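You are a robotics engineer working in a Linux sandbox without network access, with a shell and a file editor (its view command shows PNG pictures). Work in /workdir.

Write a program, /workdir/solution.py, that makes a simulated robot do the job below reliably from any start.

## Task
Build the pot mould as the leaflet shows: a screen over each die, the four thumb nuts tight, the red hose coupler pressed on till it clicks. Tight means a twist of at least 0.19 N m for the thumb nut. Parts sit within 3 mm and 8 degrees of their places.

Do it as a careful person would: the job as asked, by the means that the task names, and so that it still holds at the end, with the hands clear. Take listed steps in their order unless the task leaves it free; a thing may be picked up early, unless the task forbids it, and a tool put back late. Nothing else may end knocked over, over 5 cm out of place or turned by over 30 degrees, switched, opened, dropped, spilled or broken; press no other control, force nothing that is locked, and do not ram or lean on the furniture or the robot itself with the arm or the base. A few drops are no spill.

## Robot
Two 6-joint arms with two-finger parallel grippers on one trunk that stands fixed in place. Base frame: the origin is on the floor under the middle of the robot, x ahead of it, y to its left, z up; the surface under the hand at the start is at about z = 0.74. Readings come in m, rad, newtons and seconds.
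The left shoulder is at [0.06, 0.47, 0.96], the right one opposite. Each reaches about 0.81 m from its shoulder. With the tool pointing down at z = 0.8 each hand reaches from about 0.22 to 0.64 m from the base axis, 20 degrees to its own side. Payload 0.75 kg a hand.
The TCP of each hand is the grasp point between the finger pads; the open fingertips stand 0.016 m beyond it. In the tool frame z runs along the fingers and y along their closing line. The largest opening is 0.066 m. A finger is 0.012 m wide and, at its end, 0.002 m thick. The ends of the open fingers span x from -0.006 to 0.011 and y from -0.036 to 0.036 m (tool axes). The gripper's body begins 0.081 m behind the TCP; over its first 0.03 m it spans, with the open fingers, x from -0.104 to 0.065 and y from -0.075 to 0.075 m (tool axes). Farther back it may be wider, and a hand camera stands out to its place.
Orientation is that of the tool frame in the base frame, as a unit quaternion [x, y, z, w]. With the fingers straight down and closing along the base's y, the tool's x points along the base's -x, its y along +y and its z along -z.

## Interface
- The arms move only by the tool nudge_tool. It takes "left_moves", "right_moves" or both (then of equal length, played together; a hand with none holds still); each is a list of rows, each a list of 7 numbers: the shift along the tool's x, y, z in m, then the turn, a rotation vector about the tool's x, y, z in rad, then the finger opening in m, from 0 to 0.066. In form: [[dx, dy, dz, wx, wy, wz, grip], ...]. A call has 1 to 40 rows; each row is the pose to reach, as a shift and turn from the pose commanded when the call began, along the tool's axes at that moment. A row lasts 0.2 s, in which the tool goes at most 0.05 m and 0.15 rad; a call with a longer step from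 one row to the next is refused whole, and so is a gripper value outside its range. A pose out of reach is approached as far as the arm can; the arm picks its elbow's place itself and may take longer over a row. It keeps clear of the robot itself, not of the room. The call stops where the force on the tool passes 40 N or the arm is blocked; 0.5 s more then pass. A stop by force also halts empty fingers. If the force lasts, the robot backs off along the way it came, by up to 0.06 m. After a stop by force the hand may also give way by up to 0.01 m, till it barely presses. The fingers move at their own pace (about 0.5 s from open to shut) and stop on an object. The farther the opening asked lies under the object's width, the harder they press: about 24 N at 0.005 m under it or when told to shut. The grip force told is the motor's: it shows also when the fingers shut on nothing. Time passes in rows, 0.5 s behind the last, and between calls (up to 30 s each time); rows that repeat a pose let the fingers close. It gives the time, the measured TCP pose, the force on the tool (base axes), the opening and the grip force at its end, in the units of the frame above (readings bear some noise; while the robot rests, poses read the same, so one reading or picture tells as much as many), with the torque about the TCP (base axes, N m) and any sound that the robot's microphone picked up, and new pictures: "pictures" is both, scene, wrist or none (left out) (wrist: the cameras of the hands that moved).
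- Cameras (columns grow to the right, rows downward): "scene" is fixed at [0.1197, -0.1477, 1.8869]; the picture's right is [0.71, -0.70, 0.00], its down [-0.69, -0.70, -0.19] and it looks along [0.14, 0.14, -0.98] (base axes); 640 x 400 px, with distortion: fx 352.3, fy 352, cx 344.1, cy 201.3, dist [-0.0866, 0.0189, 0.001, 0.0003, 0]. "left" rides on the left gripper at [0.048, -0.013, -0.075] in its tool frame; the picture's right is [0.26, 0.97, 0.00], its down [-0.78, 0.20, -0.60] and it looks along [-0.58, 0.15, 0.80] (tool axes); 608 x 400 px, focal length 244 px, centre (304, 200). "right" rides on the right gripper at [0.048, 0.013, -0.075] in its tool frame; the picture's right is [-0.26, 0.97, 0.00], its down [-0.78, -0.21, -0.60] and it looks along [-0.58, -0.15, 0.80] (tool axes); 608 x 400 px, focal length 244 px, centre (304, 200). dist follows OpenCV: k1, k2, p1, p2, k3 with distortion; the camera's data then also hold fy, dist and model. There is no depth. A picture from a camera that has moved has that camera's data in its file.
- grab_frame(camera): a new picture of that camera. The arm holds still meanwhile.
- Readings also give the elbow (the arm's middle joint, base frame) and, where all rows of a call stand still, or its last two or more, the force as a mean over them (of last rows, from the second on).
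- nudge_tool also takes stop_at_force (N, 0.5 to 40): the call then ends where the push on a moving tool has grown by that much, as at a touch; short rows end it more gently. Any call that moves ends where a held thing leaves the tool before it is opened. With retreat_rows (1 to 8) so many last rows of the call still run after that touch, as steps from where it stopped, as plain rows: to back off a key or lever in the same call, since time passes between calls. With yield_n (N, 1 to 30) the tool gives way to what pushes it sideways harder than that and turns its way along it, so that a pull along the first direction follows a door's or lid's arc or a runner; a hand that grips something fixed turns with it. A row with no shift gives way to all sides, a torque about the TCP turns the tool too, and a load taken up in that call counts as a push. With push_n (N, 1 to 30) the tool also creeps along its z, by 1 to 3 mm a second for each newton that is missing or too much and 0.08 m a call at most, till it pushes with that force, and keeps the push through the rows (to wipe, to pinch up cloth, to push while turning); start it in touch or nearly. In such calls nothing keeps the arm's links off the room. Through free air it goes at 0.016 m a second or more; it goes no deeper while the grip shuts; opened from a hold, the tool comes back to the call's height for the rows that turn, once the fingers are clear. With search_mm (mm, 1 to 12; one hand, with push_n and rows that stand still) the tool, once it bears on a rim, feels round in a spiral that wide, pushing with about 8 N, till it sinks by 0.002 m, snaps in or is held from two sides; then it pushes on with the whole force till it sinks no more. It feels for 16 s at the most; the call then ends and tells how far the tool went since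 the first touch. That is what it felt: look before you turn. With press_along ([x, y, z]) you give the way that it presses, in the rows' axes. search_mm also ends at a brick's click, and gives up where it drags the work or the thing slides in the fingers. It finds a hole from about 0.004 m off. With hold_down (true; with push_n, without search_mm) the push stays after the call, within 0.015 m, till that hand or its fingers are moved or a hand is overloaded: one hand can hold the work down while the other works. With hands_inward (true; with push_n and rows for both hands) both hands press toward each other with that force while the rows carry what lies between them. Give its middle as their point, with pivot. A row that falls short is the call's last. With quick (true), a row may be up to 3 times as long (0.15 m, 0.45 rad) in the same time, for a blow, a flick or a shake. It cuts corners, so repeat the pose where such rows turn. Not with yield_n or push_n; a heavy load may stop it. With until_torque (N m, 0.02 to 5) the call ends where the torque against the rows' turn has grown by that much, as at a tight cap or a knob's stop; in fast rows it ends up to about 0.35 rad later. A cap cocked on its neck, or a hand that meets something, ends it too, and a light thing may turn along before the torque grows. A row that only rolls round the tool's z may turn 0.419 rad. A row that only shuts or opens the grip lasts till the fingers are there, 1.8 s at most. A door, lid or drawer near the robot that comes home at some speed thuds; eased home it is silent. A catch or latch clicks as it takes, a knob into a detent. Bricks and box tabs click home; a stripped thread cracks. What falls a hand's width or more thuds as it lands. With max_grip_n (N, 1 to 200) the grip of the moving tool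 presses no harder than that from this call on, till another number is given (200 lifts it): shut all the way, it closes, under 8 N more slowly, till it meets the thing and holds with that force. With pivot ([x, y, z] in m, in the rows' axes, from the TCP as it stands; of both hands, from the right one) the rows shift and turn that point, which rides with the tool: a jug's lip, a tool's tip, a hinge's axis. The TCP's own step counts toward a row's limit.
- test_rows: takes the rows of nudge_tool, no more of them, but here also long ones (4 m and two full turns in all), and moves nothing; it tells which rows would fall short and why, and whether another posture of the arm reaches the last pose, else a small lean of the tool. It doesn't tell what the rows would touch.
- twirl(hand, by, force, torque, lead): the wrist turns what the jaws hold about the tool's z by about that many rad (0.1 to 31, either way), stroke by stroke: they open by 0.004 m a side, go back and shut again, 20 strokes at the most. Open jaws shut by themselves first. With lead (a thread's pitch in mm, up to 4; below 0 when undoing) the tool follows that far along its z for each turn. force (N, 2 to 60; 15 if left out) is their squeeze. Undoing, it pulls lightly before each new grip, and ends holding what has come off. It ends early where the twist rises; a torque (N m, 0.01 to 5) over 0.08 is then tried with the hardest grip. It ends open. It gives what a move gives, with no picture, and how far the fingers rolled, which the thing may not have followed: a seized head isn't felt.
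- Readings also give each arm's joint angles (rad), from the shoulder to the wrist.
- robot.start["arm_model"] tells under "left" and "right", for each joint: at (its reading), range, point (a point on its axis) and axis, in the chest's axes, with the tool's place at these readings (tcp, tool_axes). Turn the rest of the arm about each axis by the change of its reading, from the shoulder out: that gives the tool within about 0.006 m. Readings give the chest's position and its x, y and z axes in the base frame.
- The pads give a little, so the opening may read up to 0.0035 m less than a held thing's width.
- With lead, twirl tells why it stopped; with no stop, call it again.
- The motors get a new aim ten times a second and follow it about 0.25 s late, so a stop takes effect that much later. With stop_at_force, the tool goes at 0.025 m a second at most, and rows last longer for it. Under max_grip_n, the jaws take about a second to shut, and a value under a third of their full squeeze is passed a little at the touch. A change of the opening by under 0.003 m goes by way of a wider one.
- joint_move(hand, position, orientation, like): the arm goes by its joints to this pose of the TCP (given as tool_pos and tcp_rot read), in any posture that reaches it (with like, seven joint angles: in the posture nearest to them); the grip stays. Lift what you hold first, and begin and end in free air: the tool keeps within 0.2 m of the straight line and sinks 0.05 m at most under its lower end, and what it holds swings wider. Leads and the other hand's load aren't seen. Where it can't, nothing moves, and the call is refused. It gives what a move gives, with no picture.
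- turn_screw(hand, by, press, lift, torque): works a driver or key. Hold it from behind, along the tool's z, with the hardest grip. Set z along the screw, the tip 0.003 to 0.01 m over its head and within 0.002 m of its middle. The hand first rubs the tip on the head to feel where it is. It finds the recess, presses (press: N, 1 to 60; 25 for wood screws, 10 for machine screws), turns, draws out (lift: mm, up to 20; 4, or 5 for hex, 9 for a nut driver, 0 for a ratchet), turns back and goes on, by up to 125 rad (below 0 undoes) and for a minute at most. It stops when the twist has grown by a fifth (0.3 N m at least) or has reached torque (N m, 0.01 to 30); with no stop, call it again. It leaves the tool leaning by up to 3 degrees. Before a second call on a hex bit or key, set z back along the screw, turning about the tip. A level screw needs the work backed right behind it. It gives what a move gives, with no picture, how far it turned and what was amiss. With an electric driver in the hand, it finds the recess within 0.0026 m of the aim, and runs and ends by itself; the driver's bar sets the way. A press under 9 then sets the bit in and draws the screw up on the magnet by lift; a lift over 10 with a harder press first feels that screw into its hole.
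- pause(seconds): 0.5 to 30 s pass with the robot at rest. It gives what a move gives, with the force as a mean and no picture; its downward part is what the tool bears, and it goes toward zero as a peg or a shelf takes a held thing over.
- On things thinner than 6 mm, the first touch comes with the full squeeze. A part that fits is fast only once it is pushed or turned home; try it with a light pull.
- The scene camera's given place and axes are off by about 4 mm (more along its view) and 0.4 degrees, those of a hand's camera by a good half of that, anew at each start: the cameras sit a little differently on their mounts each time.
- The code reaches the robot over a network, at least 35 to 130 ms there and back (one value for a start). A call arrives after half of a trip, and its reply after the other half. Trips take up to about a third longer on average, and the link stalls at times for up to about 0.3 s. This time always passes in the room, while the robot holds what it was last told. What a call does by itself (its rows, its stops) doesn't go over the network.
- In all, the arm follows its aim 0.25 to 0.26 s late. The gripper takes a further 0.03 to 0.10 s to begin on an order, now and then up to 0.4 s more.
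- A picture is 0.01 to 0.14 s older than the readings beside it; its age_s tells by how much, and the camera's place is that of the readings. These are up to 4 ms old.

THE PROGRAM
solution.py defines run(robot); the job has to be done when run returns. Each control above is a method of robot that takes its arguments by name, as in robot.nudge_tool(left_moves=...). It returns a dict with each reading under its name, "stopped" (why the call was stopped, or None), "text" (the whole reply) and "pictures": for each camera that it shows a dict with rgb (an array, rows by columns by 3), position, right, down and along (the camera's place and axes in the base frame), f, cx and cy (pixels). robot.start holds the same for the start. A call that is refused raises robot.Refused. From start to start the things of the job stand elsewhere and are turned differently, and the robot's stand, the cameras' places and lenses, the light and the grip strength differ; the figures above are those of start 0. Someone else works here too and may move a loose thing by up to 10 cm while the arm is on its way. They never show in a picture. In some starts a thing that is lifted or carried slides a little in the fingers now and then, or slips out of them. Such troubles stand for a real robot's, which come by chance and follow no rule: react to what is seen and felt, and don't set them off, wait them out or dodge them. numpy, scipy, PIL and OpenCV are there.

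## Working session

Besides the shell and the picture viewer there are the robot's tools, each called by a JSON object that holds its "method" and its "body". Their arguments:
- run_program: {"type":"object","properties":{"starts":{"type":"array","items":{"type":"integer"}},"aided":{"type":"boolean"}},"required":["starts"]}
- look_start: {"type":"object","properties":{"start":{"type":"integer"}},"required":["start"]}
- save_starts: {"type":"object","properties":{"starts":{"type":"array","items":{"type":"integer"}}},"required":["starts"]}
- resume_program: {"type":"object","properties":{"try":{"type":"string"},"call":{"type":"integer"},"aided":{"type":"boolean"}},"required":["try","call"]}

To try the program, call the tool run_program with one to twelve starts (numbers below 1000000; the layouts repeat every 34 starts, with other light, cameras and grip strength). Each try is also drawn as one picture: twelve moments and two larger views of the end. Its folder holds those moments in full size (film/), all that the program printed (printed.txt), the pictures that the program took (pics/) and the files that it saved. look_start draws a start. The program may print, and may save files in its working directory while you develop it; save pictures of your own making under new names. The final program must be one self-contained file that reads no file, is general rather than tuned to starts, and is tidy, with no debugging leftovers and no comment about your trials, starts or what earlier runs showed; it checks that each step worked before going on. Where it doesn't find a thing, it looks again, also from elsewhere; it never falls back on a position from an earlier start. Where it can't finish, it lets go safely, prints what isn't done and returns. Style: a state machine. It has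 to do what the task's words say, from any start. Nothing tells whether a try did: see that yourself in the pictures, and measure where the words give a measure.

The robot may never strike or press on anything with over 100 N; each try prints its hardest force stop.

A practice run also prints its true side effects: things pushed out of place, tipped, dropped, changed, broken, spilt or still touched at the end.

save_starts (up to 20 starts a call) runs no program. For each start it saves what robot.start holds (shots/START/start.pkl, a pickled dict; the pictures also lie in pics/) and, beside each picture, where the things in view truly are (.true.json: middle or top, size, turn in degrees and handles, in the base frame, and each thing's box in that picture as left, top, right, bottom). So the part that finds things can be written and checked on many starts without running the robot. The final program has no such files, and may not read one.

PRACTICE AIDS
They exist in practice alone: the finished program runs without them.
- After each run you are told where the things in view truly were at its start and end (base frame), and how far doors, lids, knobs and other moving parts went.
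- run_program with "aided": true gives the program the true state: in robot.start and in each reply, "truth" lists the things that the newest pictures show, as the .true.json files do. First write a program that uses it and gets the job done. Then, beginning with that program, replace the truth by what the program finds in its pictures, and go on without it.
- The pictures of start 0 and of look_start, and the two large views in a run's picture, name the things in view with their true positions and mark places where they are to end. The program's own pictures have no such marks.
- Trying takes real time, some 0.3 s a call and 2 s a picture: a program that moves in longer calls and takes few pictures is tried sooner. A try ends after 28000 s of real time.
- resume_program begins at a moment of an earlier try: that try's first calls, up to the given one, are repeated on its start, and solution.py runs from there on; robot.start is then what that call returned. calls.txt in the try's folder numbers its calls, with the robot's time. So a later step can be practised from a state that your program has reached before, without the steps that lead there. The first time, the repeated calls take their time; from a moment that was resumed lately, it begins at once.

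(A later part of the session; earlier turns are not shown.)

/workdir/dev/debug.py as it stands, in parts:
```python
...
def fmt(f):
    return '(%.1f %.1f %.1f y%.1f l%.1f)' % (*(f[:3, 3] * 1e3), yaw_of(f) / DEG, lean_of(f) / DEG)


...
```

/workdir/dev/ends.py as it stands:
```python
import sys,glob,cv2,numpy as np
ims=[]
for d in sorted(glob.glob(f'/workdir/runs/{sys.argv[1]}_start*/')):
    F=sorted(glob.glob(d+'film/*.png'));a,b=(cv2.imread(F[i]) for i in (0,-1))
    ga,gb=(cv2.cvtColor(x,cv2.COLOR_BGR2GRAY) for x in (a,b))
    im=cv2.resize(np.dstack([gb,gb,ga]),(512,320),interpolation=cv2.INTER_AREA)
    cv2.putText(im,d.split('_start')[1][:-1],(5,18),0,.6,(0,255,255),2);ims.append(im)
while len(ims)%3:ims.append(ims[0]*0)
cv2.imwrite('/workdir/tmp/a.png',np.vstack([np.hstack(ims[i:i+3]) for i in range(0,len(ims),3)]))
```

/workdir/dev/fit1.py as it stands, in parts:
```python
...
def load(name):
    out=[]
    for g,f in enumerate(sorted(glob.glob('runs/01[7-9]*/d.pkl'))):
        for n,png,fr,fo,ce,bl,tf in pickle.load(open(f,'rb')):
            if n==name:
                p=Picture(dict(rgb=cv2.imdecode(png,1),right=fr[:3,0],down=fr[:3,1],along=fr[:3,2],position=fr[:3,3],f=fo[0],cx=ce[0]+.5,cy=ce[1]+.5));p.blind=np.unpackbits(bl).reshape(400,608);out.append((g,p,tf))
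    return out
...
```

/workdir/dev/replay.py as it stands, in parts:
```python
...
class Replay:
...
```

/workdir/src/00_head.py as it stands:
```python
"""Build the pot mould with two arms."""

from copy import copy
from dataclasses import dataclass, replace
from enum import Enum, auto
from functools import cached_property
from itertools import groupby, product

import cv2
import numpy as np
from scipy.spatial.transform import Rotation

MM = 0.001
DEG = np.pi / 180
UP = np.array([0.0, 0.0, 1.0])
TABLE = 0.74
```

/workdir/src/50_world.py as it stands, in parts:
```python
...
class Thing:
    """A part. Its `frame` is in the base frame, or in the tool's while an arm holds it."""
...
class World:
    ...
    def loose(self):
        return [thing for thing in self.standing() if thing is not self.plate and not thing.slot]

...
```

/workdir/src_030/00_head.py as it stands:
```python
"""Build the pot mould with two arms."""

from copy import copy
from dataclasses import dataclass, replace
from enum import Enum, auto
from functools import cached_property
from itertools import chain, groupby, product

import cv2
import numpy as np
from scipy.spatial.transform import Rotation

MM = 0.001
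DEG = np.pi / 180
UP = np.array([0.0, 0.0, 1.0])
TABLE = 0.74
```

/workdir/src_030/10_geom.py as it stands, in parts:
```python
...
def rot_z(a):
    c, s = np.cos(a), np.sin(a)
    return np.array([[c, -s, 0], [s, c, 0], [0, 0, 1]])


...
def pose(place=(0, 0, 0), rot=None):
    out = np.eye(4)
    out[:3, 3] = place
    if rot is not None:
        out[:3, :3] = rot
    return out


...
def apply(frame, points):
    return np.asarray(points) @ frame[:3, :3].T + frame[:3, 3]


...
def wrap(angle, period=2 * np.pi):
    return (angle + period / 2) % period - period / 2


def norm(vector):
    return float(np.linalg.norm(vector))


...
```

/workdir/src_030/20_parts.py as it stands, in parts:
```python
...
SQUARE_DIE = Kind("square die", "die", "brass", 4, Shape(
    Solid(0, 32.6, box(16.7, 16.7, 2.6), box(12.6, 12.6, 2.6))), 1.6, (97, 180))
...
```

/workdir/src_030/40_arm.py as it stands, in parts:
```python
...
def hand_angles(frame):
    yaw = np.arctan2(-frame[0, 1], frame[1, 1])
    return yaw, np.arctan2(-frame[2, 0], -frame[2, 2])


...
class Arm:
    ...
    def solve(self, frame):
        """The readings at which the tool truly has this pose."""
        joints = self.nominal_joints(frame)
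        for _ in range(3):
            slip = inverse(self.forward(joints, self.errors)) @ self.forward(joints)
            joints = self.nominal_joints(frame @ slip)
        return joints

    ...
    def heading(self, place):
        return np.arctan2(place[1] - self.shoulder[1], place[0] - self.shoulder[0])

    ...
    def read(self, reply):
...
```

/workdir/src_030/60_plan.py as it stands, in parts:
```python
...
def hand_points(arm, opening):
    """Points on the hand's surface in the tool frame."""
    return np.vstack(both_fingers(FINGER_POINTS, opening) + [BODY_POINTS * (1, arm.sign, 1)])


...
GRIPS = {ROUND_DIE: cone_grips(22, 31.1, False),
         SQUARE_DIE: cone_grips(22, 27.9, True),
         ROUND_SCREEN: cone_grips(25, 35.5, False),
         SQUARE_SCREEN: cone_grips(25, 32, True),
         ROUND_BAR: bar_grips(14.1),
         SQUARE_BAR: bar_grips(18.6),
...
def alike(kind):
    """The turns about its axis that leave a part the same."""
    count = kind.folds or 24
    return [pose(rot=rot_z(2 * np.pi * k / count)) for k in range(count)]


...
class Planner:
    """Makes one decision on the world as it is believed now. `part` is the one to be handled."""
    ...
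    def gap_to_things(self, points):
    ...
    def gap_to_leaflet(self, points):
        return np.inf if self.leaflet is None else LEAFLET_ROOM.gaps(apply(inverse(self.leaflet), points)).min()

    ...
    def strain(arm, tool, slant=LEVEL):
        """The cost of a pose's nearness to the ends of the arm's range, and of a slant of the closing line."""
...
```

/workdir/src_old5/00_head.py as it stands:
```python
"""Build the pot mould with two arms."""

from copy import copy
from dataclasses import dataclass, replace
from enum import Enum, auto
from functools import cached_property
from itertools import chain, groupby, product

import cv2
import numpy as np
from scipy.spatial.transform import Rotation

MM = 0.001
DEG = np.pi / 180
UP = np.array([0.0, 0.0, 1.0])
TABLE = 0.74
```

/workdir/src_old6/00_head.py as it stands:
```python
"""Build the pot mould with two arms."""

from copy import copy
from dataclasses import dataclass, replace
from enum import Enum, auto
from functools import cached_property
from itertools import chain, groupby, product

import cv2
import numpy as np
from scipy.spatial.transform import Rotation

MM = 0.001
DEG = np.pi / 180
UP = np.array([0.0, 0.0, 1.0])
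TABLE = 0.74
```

```bash
cd /workdir && cat src/20_parts.py && cat src/40_arm.py
```

```text
# ---------------------------------------------------------------------------------------------
# The kit (sizes in mm)
# ---------------------------------------------------------------------------------------------

DECK, ROW, PITCH, STUD_Y, STUD_TOP = 32, 32, 60, 116, 53
NIPPLE_X, BLOCK_TOP, NIPPLE_TOP, PEG_TOP = 94, 23.3, 35, 41
COLUMNS = (PITCH, 0, -PITCH)

PLATE = Shape(
    Solid(0, 31.1, box(67.1, 139.2), step=3),
    Solid(0, BLOCK_TOP, box(22.8, 31.6, x=88.8), step=3),
    Solid(0, 7.3, box(13.8, 163.9), step=2),
    Solid(BLOCK_TOP, NIPPLE_TOP, disc(6, NIPPLE_X, 0, 16)),
    *[Solid(31.1, PEG_TOP, disc(7.9, ROW, y)) for y in COLUMNS],
    *[Solid(31.1, PEG_TOP, box(7.7, 7.7, 0, -ROW, y)) for y in COLUMNS],
    *[Solid(31.1, STUD_TOP, disc(4, x, y, 16)) for x in (ROW, -ROW) for y in (STUD_Y, -STUD_Y)])

LEAFLET = Shape(Solid(4, 268, box(1, 209), box(1, 209, x=158), step=6))
LEAFLET_ROOM = Solid(0, 278, box(115, 219, x=105), box(33, 219, x=187))     # with its stand and a margin
LEAFLET_BERTH = 35 * MM                                                     # kept beyond that by a passing hand


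def bar_shape(window):
    holes = [window + (0, y) for y in COLUMNS] + [disc(4.65, 0, y, 16) for y in (STUD_Y, -STUD_Y)]
    return Shape(Solid(0, 9.3, box(28.35, 128.9), holes=holes, step=2.5))


@dataclass(frozen=True, eq=False)
class Kind:
    name: str
    family: str
    colour: str
    folds: int          # how many turns about its axis look alike; 0 for a round part
    shape: Shape
    weight: float = 0.3
    leans: tuple = ()   # at which it can rest when it has toppled, in degrees; the first is on its side

    @cached_property
    def height(self):
        return self.shape.corners[:, 2].max()

    @cached_property
    def radius(self):
        return np.linalg.norm(self.shape.corners[:, :2], axis=1).max()

    def middle(self, frame):
        return apply(frame, self.height / 2 * UP)

    def resting(self, place, rot):
        """The part's pose when it is turned so and rests on a level surface with its middle over a place."""
        frame = pose(rot=rot)
        return pose(place - np.r_[self.middle(frame)[:2], apply(frame, self.shape.corners)[:, 2].min()], rot)

    def rests(self, place, toppled):
        """The poses in which the part may be found at a place."""
        yaws = {0: [0], 2: range(0, 180, 4), 4: range(0, 90, 10)}[self.folds]
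        return [self.resting(place, rot_z(yaw * DEG) @ rot_y(lean * DEG))
                for lean in (0, *self.leans * toppled) for yaw in (range(0, 360, 12) if lean % 180 else yaws)]

    def tumbles(self):
        """All the ways in which a small part may be turned when something props it."""
        return [rot_z(yaw) @ rot_y(lean) @ rot_z(spin * DEG)
                for lean in np.linspace(0, np.pi, 13) for spin in range(0, 90, 23 if self.folds else 90)
                for yaw in np.linspace(0, 2 * np.pi, 1 + int(23 * np.sin(lean)), endpoint=False)]

    def toppled(self, frame):
        return bool(self.leans) and lean_of(frame) > 32 * DEG

    def propped(self, frame):
        """Does the part need more than the table to rest on in this pose?"""
        lean = lean_of(frame)
        askew = min(lean, 1) * self.radius > 2 * MM and all(abs(lean / DEG - rest) > 7 for rest in self.leans)
        return askew or apply(frame, self.shape.corners)[:, 2].min() > TABLE + 4 * MM


ROUND_DIE = Kind("round die", "die", "brass", 0, Shape(
    Solid(0, 32.6, disc(18.7, sides=40), disc(14, sides=40))), 1.6, (98, 180))
SQUARE_DIE = Kind("square die", "die", "brass", 4, Shape(
    Solid(0, 32.6, box(16.7, 16.7, 2.6), box(12.6, 12.6, 2.6))), 1.6, (97, 180))
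ROUND_SCREEN = Kind("round screen", "screen", "steel", 0, Shape(
    Solid(0, 1.9, disc(26.1, sides=40), holes=[disc(19.4, sides=40)]),
    Solid(1.9, 36.6, disc(21.4, sides=40), disc(15.9, sides=40))), leans=(106, 180))
SQUARE_SCREEN = Kind("square screen", "screen", "steel", 4, Shape(
    Solid(0, 1.9, box(24.6, 24.6, 4.4), holes=[box(17.4, 17.4, 1.5)]),
    Solid(1.9, 36.6, box(19.3, 19.3, 1.5), box(14.3, 14.3, 1.5))), leans=(106, 180))
ROUND_BAR = Kind("round-hole bar", "bar", "blue", 2, bar_shape(disc(22.95, sides=40)), 3.2)
SQUARE_BAR = Kind("square-hole bar", "bar", "blue", 2, bar_shape(box(20.7, 20.7, 4.3)), 3.2)
NUT = Kind("thumb nut", "nut", "black", 0, Shape(
    Solid(0, 14.7, disc(8.65)), Solid(14.7, 26.8, disc(13.6))), leans=(90, 72, 180))
COUPLER = Kind("hose coupler", "coupler", "red", 0, Shape(
    Solid(0, 12.8, disc(11.9)), Solid(12.8, 26.1, disc(10.2)),
    Solid(26.1, 44.3, disc(5.8, sides=16), disc(5.3, sides=16), holes=[disc(3.6, sides=16)])), leans=(97,))
BASE = Kind("base plate", "plate", "steel", 1, PLATE)

KINDS = (ROUND_DIE, SQUARE_DIE, ROUND_SCREEN, SQUARE_SCREEN, ROUND_BAR, SQUARE_BAR, NUT, COUPLER)
COUNTS = {"bar": 2, "die": 6, "nut": 4, "coupler": 1, "screen": 6}
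FASTENINGS = {NUT: 2, COUPLER: 1}


def kinds_of(family):
    return [kind for kind in KINDS if kind.family == family]


# One finger in the tool frame, y counted from its pad: its outline as the hand's camera sees it,
# and convex pieces that cover it.
FINGER_OUTLINE = np.array([[[16.95, 19.5, -25], [8.6, 2.25, 15.65]], [[6.5, 0.1, 15.6], [-0.9, 0, 15.4]],
                           [[-0.9, 0, 15.4], [-14.5, 3.7, -22.7]]]) * MM
FINGER_PIECES = [np.array(piece) * MM for piece in (
    [[8.6, 0, 15.7], [8.6, 2.3, 15.7], [-1, 0, 15.5], [-1, 2.3, 15.5], [24, 34, -59], [24, 7, -59],
     [-28, 7, -59], [-28, 34, -59]],
    [[x, y, z] for y in (7, 30) for x, z in ((14, -36), (22, -40), (25, -48), (22, -56), (15, -59),
                                             (15, -80), (-28, -80), (-28, -59))])]


def both_fingers(points, opening):
    return [(points + (0, opening / 2, 0)) * (1, side, 1) for side in (1, -1)]


@dataclass(eq=False)
class Slot:
    """A place for a part, in the plate's frame. A spare one is a free spot on the table."""
    kind: Kind
    frame: np.ndarray
    entry: float = 0.0      # how far above its seat the part can first touch something
    mouth: float = 0.0      # how far above its seat the close fit begins
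    drop: float = 0.0       # how far above its seat it is let go, where the fingers have no room below
    fastenings: int = 0     # how often the part is still to be felt tight or heard to click
    spare: bool = False
    filled: bool = False
    tries: int = 0


def leaflet_steps():
    """The slots, grouped and ordered as the leaflet has them."""
    def row(kind, x, ys, seat, entry, mouth, drop=0):
        heights = np.array([entry - seat, mouth - seat, drop]) * MM
        return [Slot(kind, pose(np.array([x, y, seat]) * MM), *heights, FASTENINGS.get(kind, 0)) for y in ys]
    die_top, screen_top, flange, clamp = DECK + 34, DECK + 37, DECK + 2.3, DECK + 12.3
    return [row(ROUND_DIE, ROW, COLUMNS, DECK, PEG_TOP, PEG_TOP),
            row(SQUARE_DIE, -ROW, COLUMNS, DECK, PEG_TOP, PEG_TOP),
            row(ROUND_SCREEN, ROW, COLUMNS, DECK, die_top, die_top),
            row(SQUARE_SCREEN, -ROW, COLUMNS, DECK, die_top, die_top),
            row(ROUND_BAR, ROW, [0], flange, screen_top, STUD_TOP, 8),
            row(SQUARE_BAR, -ROW, [0], flange, screen_top, STUD_TOP, 8),
            [slot for x in (ROW, -ROW) for slot in row(NUT, x, (STUD_Y, -STUD_Y), clamp, STUD_TOP, STUD_TOP)],
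            row(COUPLER, NIPPLE_X, [0], BLOCK_TOP, NIPPLE_TOP, NIPPLE_TOP)]


# ---------------------------------------------------------------------------------------------
# Arms
# ---------------------------------------------------------------------------------------------

UPPER_ARM, UPPER_KINK, FOREARM, HAND = 0.30586, 0.1961, 0.3, 0.1997
JOINT_LOW = np.array([-3.0, -1.8, 0.36, -3.0, 0.1, -3.03])
JOINT_HIGH = np.array([3.0, 1.215, 3.0, 3.0, 2.18, 3.03])
STIFFNESS = np.array([240.0, 240, 240, 80, 80, 80])     # N m per rad
WIDE = 0.066
DOWN = np.diag([-1.0, 1.0, -1.0])
PINCH = np.array([3.7, 0, 14.5]) * MM       # where the fingertips meet a part, in the tool frame

# How far an arm may differ from its readings: shoulder place and tilt, joint zeros, link lengths,
# sag of the three lifting joints, the hand's seat on the wrist, and a stray that is new in each posture.
STRAY = np.array([0.5 * MM] * 3 + [0.15 * DEG] * 3)
ARM_SPREAD = np.r_[[5 * MM] * 3, [0.003] * 2, 0.012, 0.012, 0.02, 0.04, 0.04, 0.06, [1.5 * MM] * 2,
                   [0.008] * 3, [1.5 * MM] * 3, [0.005] * 2, STRAY]


class Trouble(Exception):
    """A step did not work out."""


def hand_pose(place, yaw, tilt):
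    """The tool with its fingertips at a place, leaning by `tilt` from straight down toward `yaw`."""
    return pose(place, rot_z(yaw) @ rot_y(-tilt) @ DOWN) @ pose(-PINCH)


def hand_angles(frame):
    yaw = np.arctan2(-frame[0, 1], frame[1, 1])
    return yaw, np.arctan2(-frame[2, 0], -frame[2, 2])


def sag(joints):
    """How far the joints hang from their aims."""
    return np.array([0, 0.010 + 0.015 * np.sin(joints[1] + UPPER_KINK), 0.010, 0, 0, 0])


def slack(joints):
    """How far the joints trail their aims."""
    return np.array([0.004, 0, 0, 0.002, 0.003, 0.0045]) + 0.62 * sag(joints)


class Arm:
    """One arm: its calibrated kinematics, its camera and its moves, which are made in joint space.

    `joints` are the angles as read, `aim` the commanded ones. Poses are true ones unless they are
    called nominal.
    """

    def __init__(self, robot, side, belief):
        self.robot, self.side, self.belief = robot, side, belief
        self.sign = 1 if side == "left" else -1
        start = robot.start
        self.shoulder = np.round(np.add(start["chest position"], start["arm_model"][side]["point"][1]), 3)
        self.mount = pose((0.048, -0.0127 * self.sign, -0.075),
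                          rot_z(self.sign * 165.16 * DEG) @ rot_y(36.65 * DEG) @ rot_z(-90 * DEG))
        self.block = belief.add(ARM_SPREAD)
        self.errors = np.zeros(len(ARM_SPREAD))
        self.senses = np.array([-self.sign, 1, 1, -self.sign, 1, -self.sign])
        self.trim = np.zeros(6)
        self.drift = np.inf             # how far the aim may be from the robot's own, in mm
        self.held = None
        self.load = self.hold = 0.0     # the held part's weight, and the opening at which it was last seen
        self.parked = False
        self.heard = ""
        self.read(start)
        self.aim = self.goal = self.joints
        self.grip = self.opening

    # Kinematics

    def forward(self, joints, errors=None):
        """The tool's pose at these readings: the nominal one, or with the given errors."""
        e = np.zeros(len(ARM_SPREAD)) if errors is None else errors
        q = joints + e[5:11]
        q[[1, 2, 4]] += e[13:16] * np.sin([q[1] + UPPER_KINK, q[1] + q[2], q[1] + q[2] + q[4]])
        turn = rot_of((e[3], e[4], 0)) @ rot_z(q[0])
        elbow = self.shoulder + e[:3] + turn @ rot_y(q[1] + UPPER_KINK)[:, 2] * (UPPER_ARM + e[11])
        turn = turn @ rot_y(q[1] + q[2])
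        wrist = pose(elbow + turn[:, 2] * (FOREARM + e[12]), turn @ rot_z(q[3]) @ rot_y(q[4]) @ rot_z(q[5]))
        return nudged(wrist, np.r_[e[16:19] + HAND * UP, e[19:21], 0] + e[21:])

    def nominal_joints(self, frame):
        """Joint angles for a nominal pose; beyond reach the elbow's bend goes on below zero."""
        wrist = frame[:3, 3] - HAND * frame[:3, 2] - self.shoulder
        cosine = (wrist @ wrist - UPPER_ARM ** 2 - FOREARM ** 2) / (2 * UPPER_ARM * FOREARM)
        bend = np.arccos(np.clip(cosine, -1, 1))
        heading = np.arctan2(wrist[1], wrist[0])
        lift = (np.arctan2(np.hypot(*wrist[:2]), wrist[2])
                - np.arctan2(FOREARM * np.sin(bend), UPPER_ARM + FOREARM * np.cos(bend)))
        m = (rot_z(heading) @ rot_y(lift + bend)).T @ frame[:3, :3]
        return np.array([heading, lift - UPPER_KINK, bend + UPPER_KINK - max(cosine - 1, 0),
                         np.arctan2(m[1, 2], m[0, 2]), np.arccos(np.clip(m[2, 2], -1, 1)),
                         np.arctan2(m[2, 1], -m[2, 0])])

    def solve(self, frame):
        """The readings at which the tool truly has this pose."""
        joints = self.nominal_joints(frame)
        for _ in range(3):
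            slip = inverse(self.forward(joints, self.errors)) @ self.forward(joints)
            joints = self.nominal_joints(frame @ slip)
        return joints

    def jacobian(self, joints):
        """The TCP's velocity and spin (base frame) for each joint's turn."""
        here = self.forward(joints)
        steps = [between(here, self.forward(joints + 1e-5 * unit)) / 1e-5 for unit in np.eye(6)]
        return np.kron(np.eye(2), here[:3, :3]) @ np.array(steps).T

    @property
    def tool(self):
        return self.forward(self.joints, self.errors)

    def camera_frame(self, errors):
        return self.forward(self.joints, errors) @ self.mount

    def heading(self, place):
        return np.arctan2(place[1] - self.shoulder[1], place[0] - self.shoulder[0])

    # Readings

    def read(self, reply):
        joints = np.delete(reply[self.side + "_joint angles"], 2) * self.senses
        miss = reply[self.side + "_tool_pos"] - self.forward(joints)[:3, 3]
        rates = self.jacobian(joints)[:3]
        self.joints = joints + rates.T @ np.linalg.solve(rates @ rates.T + 0.1 * np.eye(3), miss)
        self.opening = min(reply[self.side + "_width"], WIDE)
        trace(self, reply=reply)
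        self.force = np.array(reply[self.side + "_force"])
        self.moment = np.array(reply[self.side + "_moment"])
        self.heard += str(reply.get("heard", ""))

    def wait(self):
        self.read(self.robot.pause(seconds=0.5))

    def picture(self):
        """A new picture of the hand's camera with the fingers masked."""
        self.wait()
        picture = Picture(self.robot.grab_frame(camera=self.side)["pictures"][self.side])
        self.errors[-6:] = 0
        self.belief.reset(self.block[-6:], np.diag(STRAY ** 2))
        picture.frame = self.camera_frame(self.errors)
        for piece in FINGER_PIECES:
            for points in both_fingers(piece, self.opening):
                picture.cover(picture.blind, apply(inverse(self.mount), points), rim=4)
        return picture

    def fit_mount(self):
        """Find the camera's place on the hand from the outline of the fingertips. True if it fits."""
        picture = Picture(self.robot.grab_frame(camera=self.side)["pictures"][self.side])
        lines = np.vstack(both_fingers(FINGER_OUTLINE, self.opening))
        contour = Contour.of_lines(picture, lines, inverse(self.mount))
        prior = np.diag(np.array([3 * MM] * 3 + [0.002] * 3) ** -2)
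        fits = []
        for offset in level_grid(2 * MM, 2 * MM):
            relative = inverse(self.mount) @ pose(offset)
            for reach in (8, 8, 6, 6, 4, 4, 3, 2, 2):
                matrix, vector = contour.equations(relative, reach)
                so_far = between(inverse(self.mount), relative)
                relative = nudged(relative, np.linalg.solve(matrix + prior, vector - prior @ so_far))
            fits.append((contour.quality(relative), relative))
        quality, relative = max(fits, key=lambda fit: fit[0])
        log("mount", self.side, "%.2f" % quality, between(self.mount, inverse(relative)) * 1e3)
        if quality > 0.75:
            self.mount = inverse(relative)
        return quality > 0.75

    # Moves

    def divided(self, start, stops, shift, turn):
        """Joint angles that lead from the start through the stops in steps of at most this size."""
        rows = [start]
        for stop in stops:
            frames = [self.forward(joints) for joints in np.linspace(rows[-1], stop, 4)]
            steps = [between(a, b) for a, b in zip(frames, frames[1:])]
            need = 3 * max(max(norm(step[:3]) / shift, norm(step[3:]) / turn) for step in steps)
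            rows += list(np.linspace(rows[-1], stop, int(need) + 2)[1:])
        return rows[1:]

    def command(self, aims):
        """Send these motor aims as rows."""
        aims = self.divided(self.aim, np.clip(aims, JOINT_LOW, JOINT_HIGH), 0.049, 0.148)
        while aims:
            origin, rows = self.forward(self.aim), []
            while aims and len(rows) < 40 and (not rows or norm(rows[-1][3:6]) < 2.6):
                self.aim = aims.pop(0)
                trace(self)
                rows.append([*between(origin, self.forward(self.aim)).tolist(), self.grip])
            reply = self.robot.nudge_tool(**{self.side + "_moves": rows})
            self.read(reply)
            self.drift += 0.02
            note(self, reply)
            if reply["stopped"] or "out of reach" in reply["text"]:
                self.aim, self.drift = self.joints - sag(self.joints), np.inf
                raise Trouble(f"the {self.side} arm fell short: {reply['stopped'] or 'out of reach'}")

    def sync(self):
        """In free air, command the present pose outright. A stop of either arm leaves both aims unknown."""
        joints = np.clip(self.joints - sag(self.joints), JOINT_LOW, JOINT_HIGH)
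        frame, self.drift = self.forward(joints), 0.0
        self.read(self.robot.joint_move(
            hand=self.side, position=frame[:3, 3].tolist(), like=np.insert(joints * self.senses, 2, 0).tolist(),
            orientation=Rotation.from_matrix(frame[:3, :3]).as_quat().tolist()))
        self.aim = joints

    def follow(self, goals, pace=1.0, press=0.0):
        """Lead the joints through these readings, allowing for sag, slack and load; press down in N."""
        goals = np.array(self.divided(self.joints, goals, 0.045 * pace, 0.135 * max(pace, 0.5)))
        ways = np.clip(np.diff(goals, axis=0, prepend=[self.joints]) / 0.002, -1, 1)
        self.command([goal - sag(goal) + way * slack(goal) - self.trim
                      + self.jacobian(goal)[2] * (self.load - press) / STIFFNESS for goal, way in zip(goals, ways)])
        self.goal = goals[-1]

    def go(self, *frames, pace=1.0, press=0.0):
        self.follow([self.solve(frame) for frame in frames], pace, press)

    def slide(self, frame, pace):
        """Go to a pose along a straight line."""
        step = between(self.tool, frame)
        shares = np.linspace(0, 1, int(max(norm(step[:3]) / 0.02, norm(step[3:]) / 0.12)) + 2)[1:]
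        self.go(*[nudged(self.tool, share * step) for share in shares], pace=pace)

    def learn(self, gain):
        """In free air, trim the aim by part of what the joints fell short."""
        self.trim = np.clip(self.trim + gain * (self.joints - self.goal), -0.02, 0.02)

    def miss(self, frame):
        return apply(self.tool, PINCH) - apply(frame, PINCH)

    def settle(self, frame, tolerance, tries=4):
        for _ in range(tries):
            self.slide(frame, 0.3)
            self.learn(0.5)
            log("  settle", self.miss(frame) * 1e3)
            if norm(self.miss(frame) * (1, 1, 0.5)) < tolerance:
                break

        self.grip = float(np.clip(opening, 0, WIDE))
        self.command([self.aim])
```

```bash
cd /workdir && cat > dev/t_246.py <<'EOF'
exec(open('/workdir/dev/replay.py').read())
R=Replay('040',246,323); w=R.w
print(fmt(w.plate.frame), fmt(w.plate.frame@w.leaflet))
for t in w.loose(): print(t.kind.name, fmt(t.frame))
part=[t for t in w.loose() if t.kind is SQUARE_DIE]
if not part:
    part=Thing(SQUARE_DIE,pose((0.662,-0.020,TABLE),rot_z(59*DEG)),None)
else: part=part[0]
P=Planner(w,part)
for arm in w.arms:
    print(arm.side, arm.shoulder, norm((part.frame[:3,3]-arm.shoulder)[:2]), arm.heading(part.place)/DEG)
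    for g in GRIPS[SQUARE_DIE]:
        for turn in alike(SQUARE_DIE):
            tool=part.frame@turn@g.tool
            yaw,tilt=hand_angles(tool)
            if abs(wrap(yaw-arm.heading(part.place)))>45*DEG: continue
            j=arm.solve(tool)
            s=P.strain(arm,tool,0.45)
            if j[2]<0.25: continue
            local=hand_points(arm,g.opening); pts=apply(tool,local)
            print("  yaw %.0f tilt %.0f"%(yaw/DEG,tilt/DEG), np.round(j,2), "strain %.1f"%s, "things %.1f leaflet %.1f table %.1f low %.1f"%(P.gap_to_things(pts)*1e3,P.gap_to_leaflet(pts)*1e3,(pts[local[:,2]<-0.02,2].min()-TABLE)*1e3,(pts[:,2].min()-TABLE)*1e3))
EOF
OMP_NUM_THREADS=1 python3 dev/t_246.py 2>&1 | head -80
```

```text
(499.5 -69.7 740.0 y-0.1 l0.0) (675.6 -165.5 740.0 y-7.2 l0.0)
square-hole bar (539.1 -395.1 740.0 y179.9 l0.0)
round-hole bar (650.6 238.4 740.0 y24.1 l0.0)
thumb nut (385.0 4.9 740.0 y0.0 l0.0)
thumb nut (385.6 -113.6 740.0 y0.0 l0.0)
thumb nut (318.3 -191.6 740.0 y0.0 l0.0)
thumb nut (382.0 104.7 740.0 y-0.0 l0.0)
hose coupler (455.0 -257.3 740.0 y-0.0 l0.0)
square screen (325.6 -416.2 740.0 y28.5 l0.0)
square screen (339.5 -259.3 740.0 y33.0 l0.0)
round screen (567.2 -585.8 740.0 y0.0 l0.0)
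round screen (613.4 -339.5 740.0 y-0.0 l0.0)
round screen (413.3 -407.9 740.0 y-0.0 l0.0)
round screen (446.0 -560.6 740.0 y-0.0 l0.0)
left [0.06 0.47 0.96] 0.7762113114352304 -39.14398641457104
right [ 0.06 -0.47  0.96] 0.7516009579557493 36.77841962961937
  yaw 59 tilt 55 [ 0.55  1.39  0.4   0.71  0.64 -0.95] strain inf things -1.2 leaflet 12.2 table 22.1 low 22.1
  yaw 31 tilt 52 [ 0.68  1.35  0.45 -0.28  0.49  0.3 ] strain inf things 1.6 leaflet 11.9 table 27.5 low 22.5
  yaw 31 tilt 55 [ 0.69  1.3   0.57 -0.38  0.37  0.4 ] strain inf things -3.8 leaflet 11.8 table 22.1 low 22.1
  yaw 31 tilt 49 [ 0.68  1.39  0.33 -0.23  0.62  0.24] strain inf things 1.7 leaflet 13.7 table 32.8 low 22.6
  yaw 31 tilt 52 [ 0.69  1.32  0.52 -0.3   0.46  0.32] strain inf things -1.0 leaflet 13.9 table 27.5 low 22.5
  yaw 31 tilt 55 [ 0.69  1.28  0.62 -0.41  0.35  0.43] strain inf things -3.8 leaflet 13.8 table 22.1 low 22.1
  yaw 45 tilt 52 [ 0.62  1.36  0.42  0.26  0.52 -0.38] strain inf things 0.1 leaflet 10.0 table 27.5 low 22.5
  yaw 45 tilt 55 [ 0.62  1.31  0.55  0.39  0.4  -0.51] strain inf things -1.2 leaflet 9.8 table 22.1 low 22.1
  yaw 45 tilt 52 [ 0.62  1.33  0.5   0.28  0.49 -0.41] strain inf things 2.6 leaflet 11.6 table 27.5 low 22.5
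  yaw 45 tilt 55 [ 0.62  1.29  0.6   0.42  0.38 -0.54] strain inf things -1.2 leaflet 11.4 table 22.1 low 22.1
```

```bash
cd /workdir && OMP_NUM_THREADS=1 python3 dev/ends.py 040 && python3 - <<'EOF'
import pickle
s=pickle.load(open('/workdir/shots/0/start.pkl','rb'))
print(s['arm_model']['right']['range'])
EOF
grep -n "square die" runs/040_start246/log.txt | head -40
```

```text
[[-3.05433, 3.05433], [-1.81514, 1.22173], [0.0, 0.0], [0.03491, 3.10669], [-3.05433, 3.05433], [-1.8326, 2.19911], [-3.05433, 3.05433]]
7:[6 12s] sighted square die (613.2 41.1 740.0 y54.8 l0.0) 0.71
8:[6 12s] sighted square die (478.0 278.4 740.0 y51.1 l0.0) 0.69
10:[6 12s] sighted square die (433.7 203.2 740.0 y28.9 l0.0) 0.65
35:[23 62s]   seek square die ['r0 0.46', 's0 0.94'] [-0.1  -0.16  0.  ] 
125:[123 218s]   seek square die ['r0 0.56', 's0 0.93'] [-0.11  0.14 -0.  ] 
160:[155 257s]   seek square die ['r0 0.33', 's0 0.92'] [-0.41  0.11 -0.  ] 
236:[234 362s]   seek square die ['r0 0.00', 's0 0.90'] [ 0.12  0.28 -0.  ] 
239:[234 362s]   plan square die (432.8 204.8 740.0 y27.4 l0.0) left cost 0.3 tilt 25 [ 0.  0. 22.] to (-32.0 60.0 32.0 y0.0 l0.0) [-0.8   0.6   1.79  0.65  0.77 -1.78]
241:[238 367s]   seek square die ['r0 0.00', 's0 0.92'] [ 0.21  0.19 -0.  ] 
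244:[241 371s]   shut [ 0.59  0.29 -0.61] F [-2.  2.  0.] M [-0.05  0.03  0.  ] open 27.9 sq 29 [('square die', [0.428, 0.205, 0.757], 118.0, 0, [0.74, 0.774])]
246:[244 374s]   held square die 0.81 ['0.81', '0.76', '0.80'] [  0.29  -0.03   0.3    7.26 -10.71   5.63]
250:[247 382s]   held square die 0.91 ['0.90', '0.84', '0.79'] [  0.3   -0.01  -0.15   8.06 -24.65   2.5 ]
258:[255 389s]   held square die 0.90 ['0.90', '0.84', '0.80'] [-0.23 -0.05  0.    6.52 -1.96 -0.09]
265:[260 393s]   over [ 0.3  -1.19 13.73] F [ 0. -0. -2.] M [ 0.   -0.05  0.01] open 27.9 sq 29 [('square die', [0.464, -0.012, 0.802], 0.0, 1, [0.785, 0.819])]
272:[267 400s]   sits square die (0.2 -0.2 0.0 y-0.2 l0.1) 0.94/1.00 [('square die', [0.463, -0.01, 0.789], -1.0, 0, [0.772, 0.806])]
275:[271 410s]   seek square die ['r0 0.00', 's0 0.87'] [ 0.02 -0.47 -0.  ] 
278:[271 410s]   plan square die (476.5 280.5 740.0 y52.7 l0.0) left cost 1.4 tilt 40 [ 0.  0. 22.] to (-32.0 0.0 32.0 y0.0 l0.0) [-0.72  0.72  1.67  0.85  1.05 -2.22]
280:[275 414s]   seek square die ['r0 0.00', 's0 0.89'] [ 0.09  0.21 -0.  ] 
283:[278 418s]   shut [ 0.29  0.09 -0.84] F [-1.  2.  1.] M [-0.02 -0.02 -0.03] open 28.5 sq 29 [('square die', [0.472, 0.28, 0.757], -38.0, 0, [0.74, 0.774])]
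285:[281 422s]   held square die 0.90 ['0.60', '0.90', '0.61'] [ -0.25  -0.03   0.84   5.7  -41.    -0.94]
289:[284 430s]   held square die 0.84 ['0.84', '0.77', '0.78'] [-0.5  -0.04 -0.14  3.3   3.34  0.56]
294:[289 435s]   held square die 0.91 ['0.91', '0.85', '0.73'] [-0.35 -0.03  0.13  2.45 -0.9  -1.67]
301:[294 439s]   over [ 0.43 -0.31 12.28] F [ 1. -1. -2.] M [0.   0.03 0.02] open 28.5 sq 29 [('square die', [0.464, -0.071, 0.801], 180.0, 2, [0.783, 0.818])]
308:[301 446s]   sits square die (-0.2 -0.2 0.1 y0.0 l0.3) 0.94/1.00 [('square die', [0.463, -0.07, 0.789], 180.0, 0, [0.772, 0.806])]
311:[306 458s]   seek square die ['r0 0.00', 's0 0.91'] [-0.55  0.14 -0.  ] 
314:[306 458s]   plan square die (614.2 44.0 740.0 y52.0 l0.0) left cost 4.3 tilt 33 [ 0.  0. 22.] to (-114.6 29.6 0.0 y0.1 l0.0) [-0.65  1.15  0.71 -0.01  0.73  0.  ]
316:[310 466s]   seek square die ['r0 0.00', 's0 0.14'] [-13.38 -15.52   0.  ] 
317:[310 466s] FORGET square die [0.61 0.04 0.76]
318:[310 466s] sighted square die (662.5 -19.9 740.0 y59.6 l0.0) 0.70
324:[316 475s]   seek square die ['r0 0.00', 's0 0.86'] [-0.39  0.58 -0.  ] 
327:[316 475s] FORGET square die [ 0.66 -0.02  0.76]
332:[320 481s] sighted square die (662.4 -19.9 740.0 y58.6 l0.0) 0.80
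334:[320 481s]   sits square die (195.1 109.9 -32.0 y59.6 l0.0) 0.80/1.00 [('square die', [0.658, -0.02, 0.757], 150.0, 0, [0.74, 0.774])]
337:[323 487s]   seek square die ['r0 0.00', 's0 0.88'] [-0.02  0.19 -0.  ] 
340:[323 487s] FORGET square die [ 0.66 -0.02  0.76]
345:[327 493s] sighted square die (662.3 -19.9 740.0 y58.9 l0.0) 0.80
347:[327 493s]   sits square die (195.0 109.7 -32.0 y59.6 l0.0) 0.79/1.00 [('square die', [0.658, -0.02, 0.757], 150.0, 0, [0.74, 0.774])]
350:[330 499s]   seek square die ['r0 0.00', 's0 0.87'] [-0.19  0.83 -0.  ] 
353:[330 499s] FORGET square die [ 0.66 -0.02  0.76]
358:[334 505s] sighted square die (662.2 -19.6 740.0 y59.2 l0.0) 0.80
```

View /workdir/tmp/a.png

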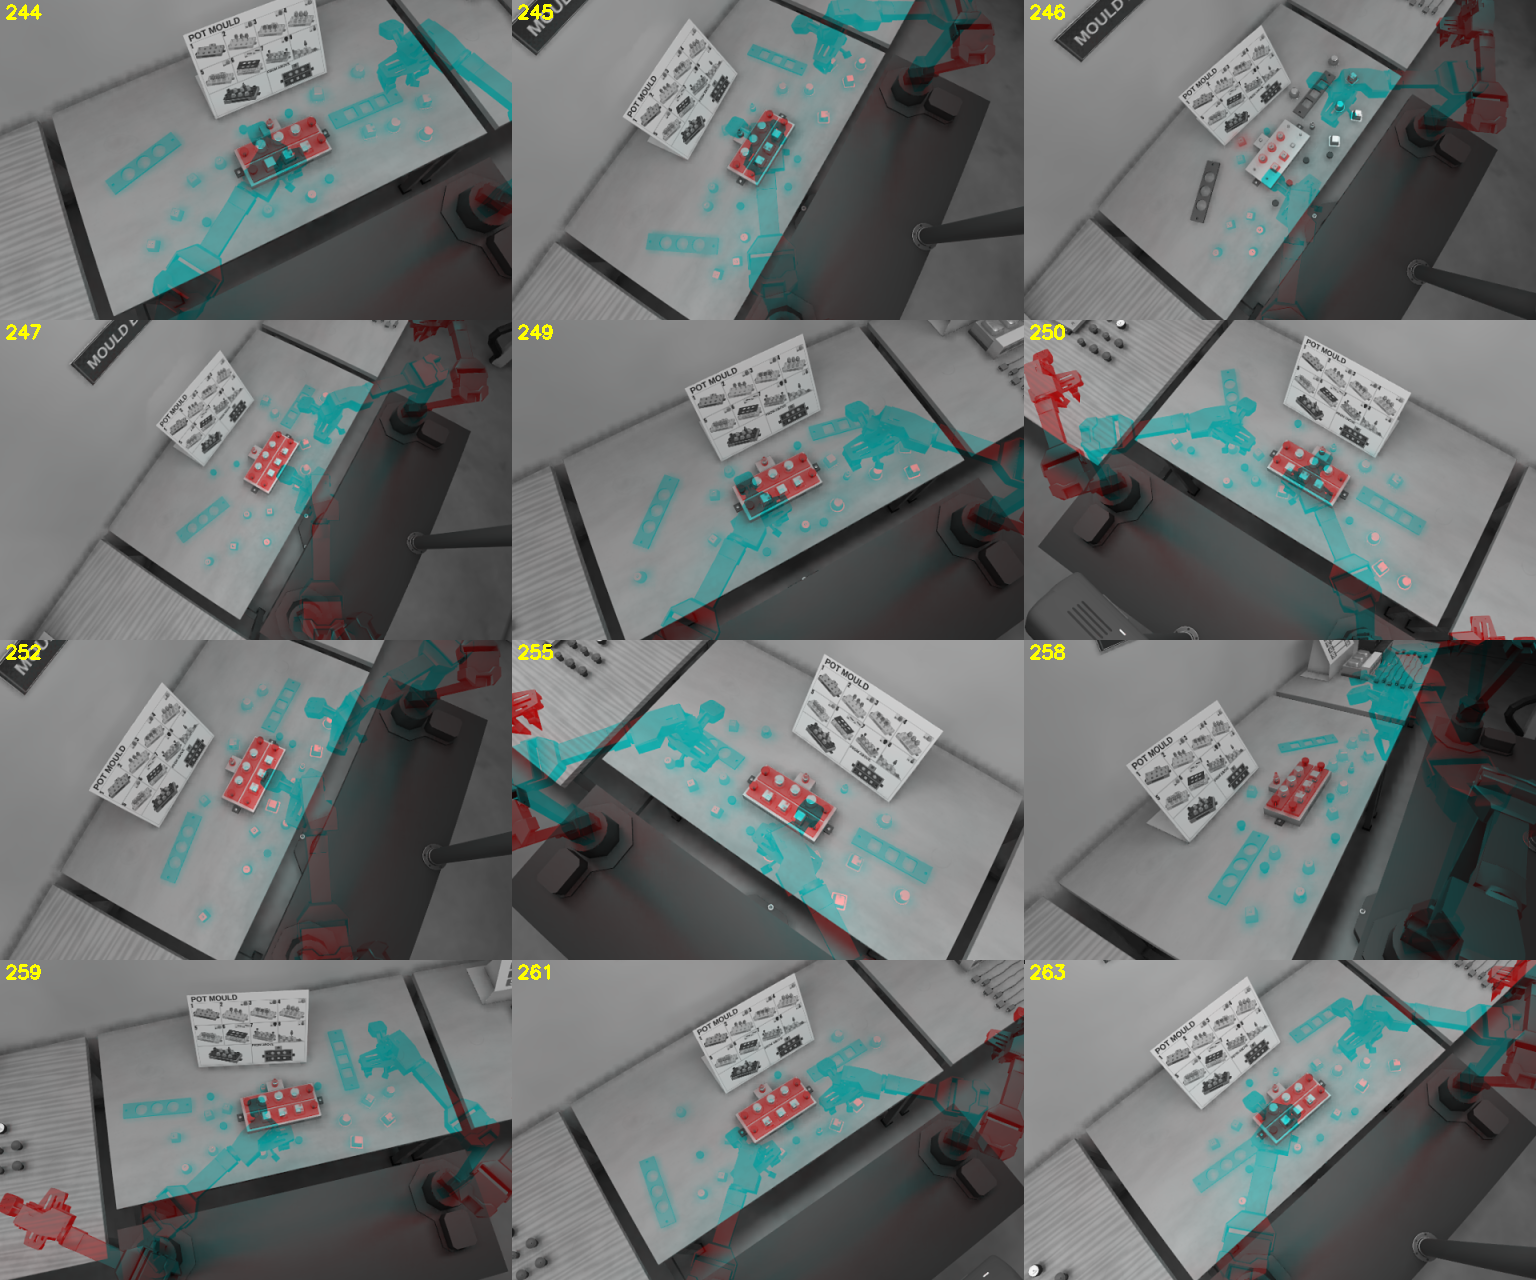

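```bash
cd /workdir && sed -n 309,320p runs/040_start246/log.txt | cut -c1-260; ls runs/040_start246 | grep -v pkl | head; grep -n "^30[5-9] \|^310 " runs/040_start246/calls.txt | cut -c1-200; cat dev/debug.py | head -70
```

```text
[301 446s] CHOOSE
[301 446s] LOCATE
[306 458s]   seek square die ['r0 0.00', 's0 0.91'] [-0.55  0.14 -0.  ] 
[306 458s]   look v0306_l merit 0.75 shake 0.2mm 0.07deg
[306 458s] GRASP
[306 458s]   plan square die (614.2 44.0 740.0 y52.0 l0.0) left cost 4.3 tilt 33 [ 0.  0. 22.] to (-114.6 29.6 0.0 y0.1 l0.0) [-0.65  1.15  0.71 -0.01  0.73  0.  ]
[308 464s]   settle [-0.69 -0.18 -0.68]
[310 466s]   seek square die ['r0 0.00', 's0 0.14'] [-13.38 -15.52   0.  ] 
[310 466s] FORGET square die [0.61 0.04 0.76]
[310 466s] sighted square die (662.5 -19.9 740.0 y59.6 l0.0) 0.70
[310 466s]   look v0310_l merit 0.69 shake 0.2mm 0.22deg
[310 466s] TROUBLE it is not as it seemed from above
calls.txt
film
film.png
log.txt
pics
printed.txt
solution.py
trace.txt
v0006_s.jpg
v0011_r.jpg
305:305 457.5 s pause
306:306 457.6 s grab_frame
307:307 462.6 s nudge_tool
308:308 464.4 s nudge_tool
309:309 465.6 s pause
310:310 465.7 s grab_frame
# ---- development only
import time as _time, pickle as _pickle
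np.set_printoptions(linewidth=220, suppress=True, precision=2)
_T = {'t': 0.0, 'n': 0, 'calls': 0, 'tag': '', 'truth': None}
_KNOWN = {'stopped','text','time_s','chest position','chest axes','truth','pictures'}
_LOG = open('log.txt', 'w')
def log(*a):
    print('[%d %.0fs]' % (_T['calls'], _T['t']), *a, file=_LOG, flush=True)
_TR = open('trace.txt', 'w')
def trace(arm, merit=0, reply=None):
    if reply is not None:
        arm.squeeze = reply[arm.side + "_finger_force"]; return
    if arm is None:
        _T['merit'] = merit; return
    print('A', arm.side, *arm.aim.round(5), file=_TR)
def note(arm, reply):
    print('R', arm.side, *arm.joints.round(5), *arm.force, *arm.moment, arm.opening, arm.squeeze, _T['calls'], file=_TR, flush=True)
    _T['t'] = reply['time_s']
    extra = {k: v for k, v in reply.items() if k not in _KNOWN and not k.startswith(('left_', 'right_')) and 'allow a turn' not in k}
    if extra or reply['stopped']: log('  NOTE', arm.side, reply['stopped'], extra)
def record(world, camera, picture):
    merit = _T.get('merit', 0)
    _T['n'] += 1
    sc = 2
    im = cv2.resize(picture.rgb[:, :, ::-1], None, fx=sc, fy=sc, interpolation=cv2.INTER_CUBIC)
    view = world.in_view(camera, picture)
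    for thing, c in world.contours(camera, picture).items():
        u = ((picture.project(apply(view[thing], c.points)) + .5) * sc - .5).round().astype(int)
        col = (0, 0, 255) if thing.quality > .4 else (255, 0, 255)
        for x, y in u: im[y:y + 2, x:x + 1] = col
        cv2.putText(im, '%d' % (thing.quality * 100), tuple(int(a) for a in u.max(0)), 0, .5, (0, 255, 255), 1)
    cs, _ = cv2.findContours(picture.blind, cv2.RETR_LIST, cv2.CHAIN_APPROX_SIMPLE)
    cv2.drawContours(im, [c * sc for c in cs], -1, (0, 120, 0), 1)
    name = 'v%04d_%s' % (_T['calls'], getattr(camera, 'side', 'scene')[0])
    cv2.imwrite(name + '.jpg', im, [cv2.IMWRITE_JPEG_QUALITY, 88])
    sh = camera.errors[-6:]
    _pickle.dump((picture.frame, getattr(camera, 'mount', None), getattr(camera, 'opening', None), [(t.kind.name, t.frame, t is camera.held) for t in world.things], alltruth()), open(name + '.pkl', 'wb'))
    bad = ['%s%d:%.2f/%.2f' % (t.kind.family, world.things.index(t), t.quality, t.share) for t in world.things if t.share > .3 and t.quality < .4]
    log('  look', name, 'merit %.2f' % merit, 'shake %.1fmm %.2fdeg' % (norm(sh[:3]) * 1e3, norm(sh[3:]) / DEG), *bad)
class _Counted:
    def __init__(s, r): s.r = r
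    def __getattr__(s, k):
        v = getattr(s.r, k)
        if not callable(v) or k == 'Refused': return v
        def f(**kw):
            _T['calls'] += 1
            o = v(**kw)
            _T['t'] = o.get('time_s', _T['t'])
            if o.get('truth'): _T['truth'] = o['truth']
            return o
        return f
def fmt(f):
    return '(%.1f %.1f %.1f y%.1f l%.1f)' % (*(f[:3, 3] * 1e3), yaw_of(f) / DEG, lean_of(f) / DEG)


def truth(p, r=.03):
    T = _T['truth'] or []
    if isinstance(T, dict): T = T['things']
    return [(t['name'], t['centre'], t['yaw'], t['tilt'], t['foot_top_z']) for t in T if norm((np.array(t['centre']) - p)[:2]) < r] or ''
def alltruth():
    T = _T['truth'] or []
    return T['things'] if isinstance(T, dict) else T
def st(a): return 'F %s M %s open %.1f sq %.0f' % (a.force.round(0), a.moment, a.opening * 1e3, a.squeeze)
class _P(_pickle.Pickler):
    def persistent_id(s, o):
        if isinstance(o, _Counted): return 'robot'
        if isinstance(o, Kind): return o.name
        if isinstance(o, type) and globals().get(o.__name__) is o: return 'class ' + o.__name__
def checkpoint(job):
    if _T['t'] > _T.get('limit', 3300) and job.state not in (State.GIVE_UP, State.FINISH): job.state = State.GIVE_UP; print('DEV LIMIT')
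```

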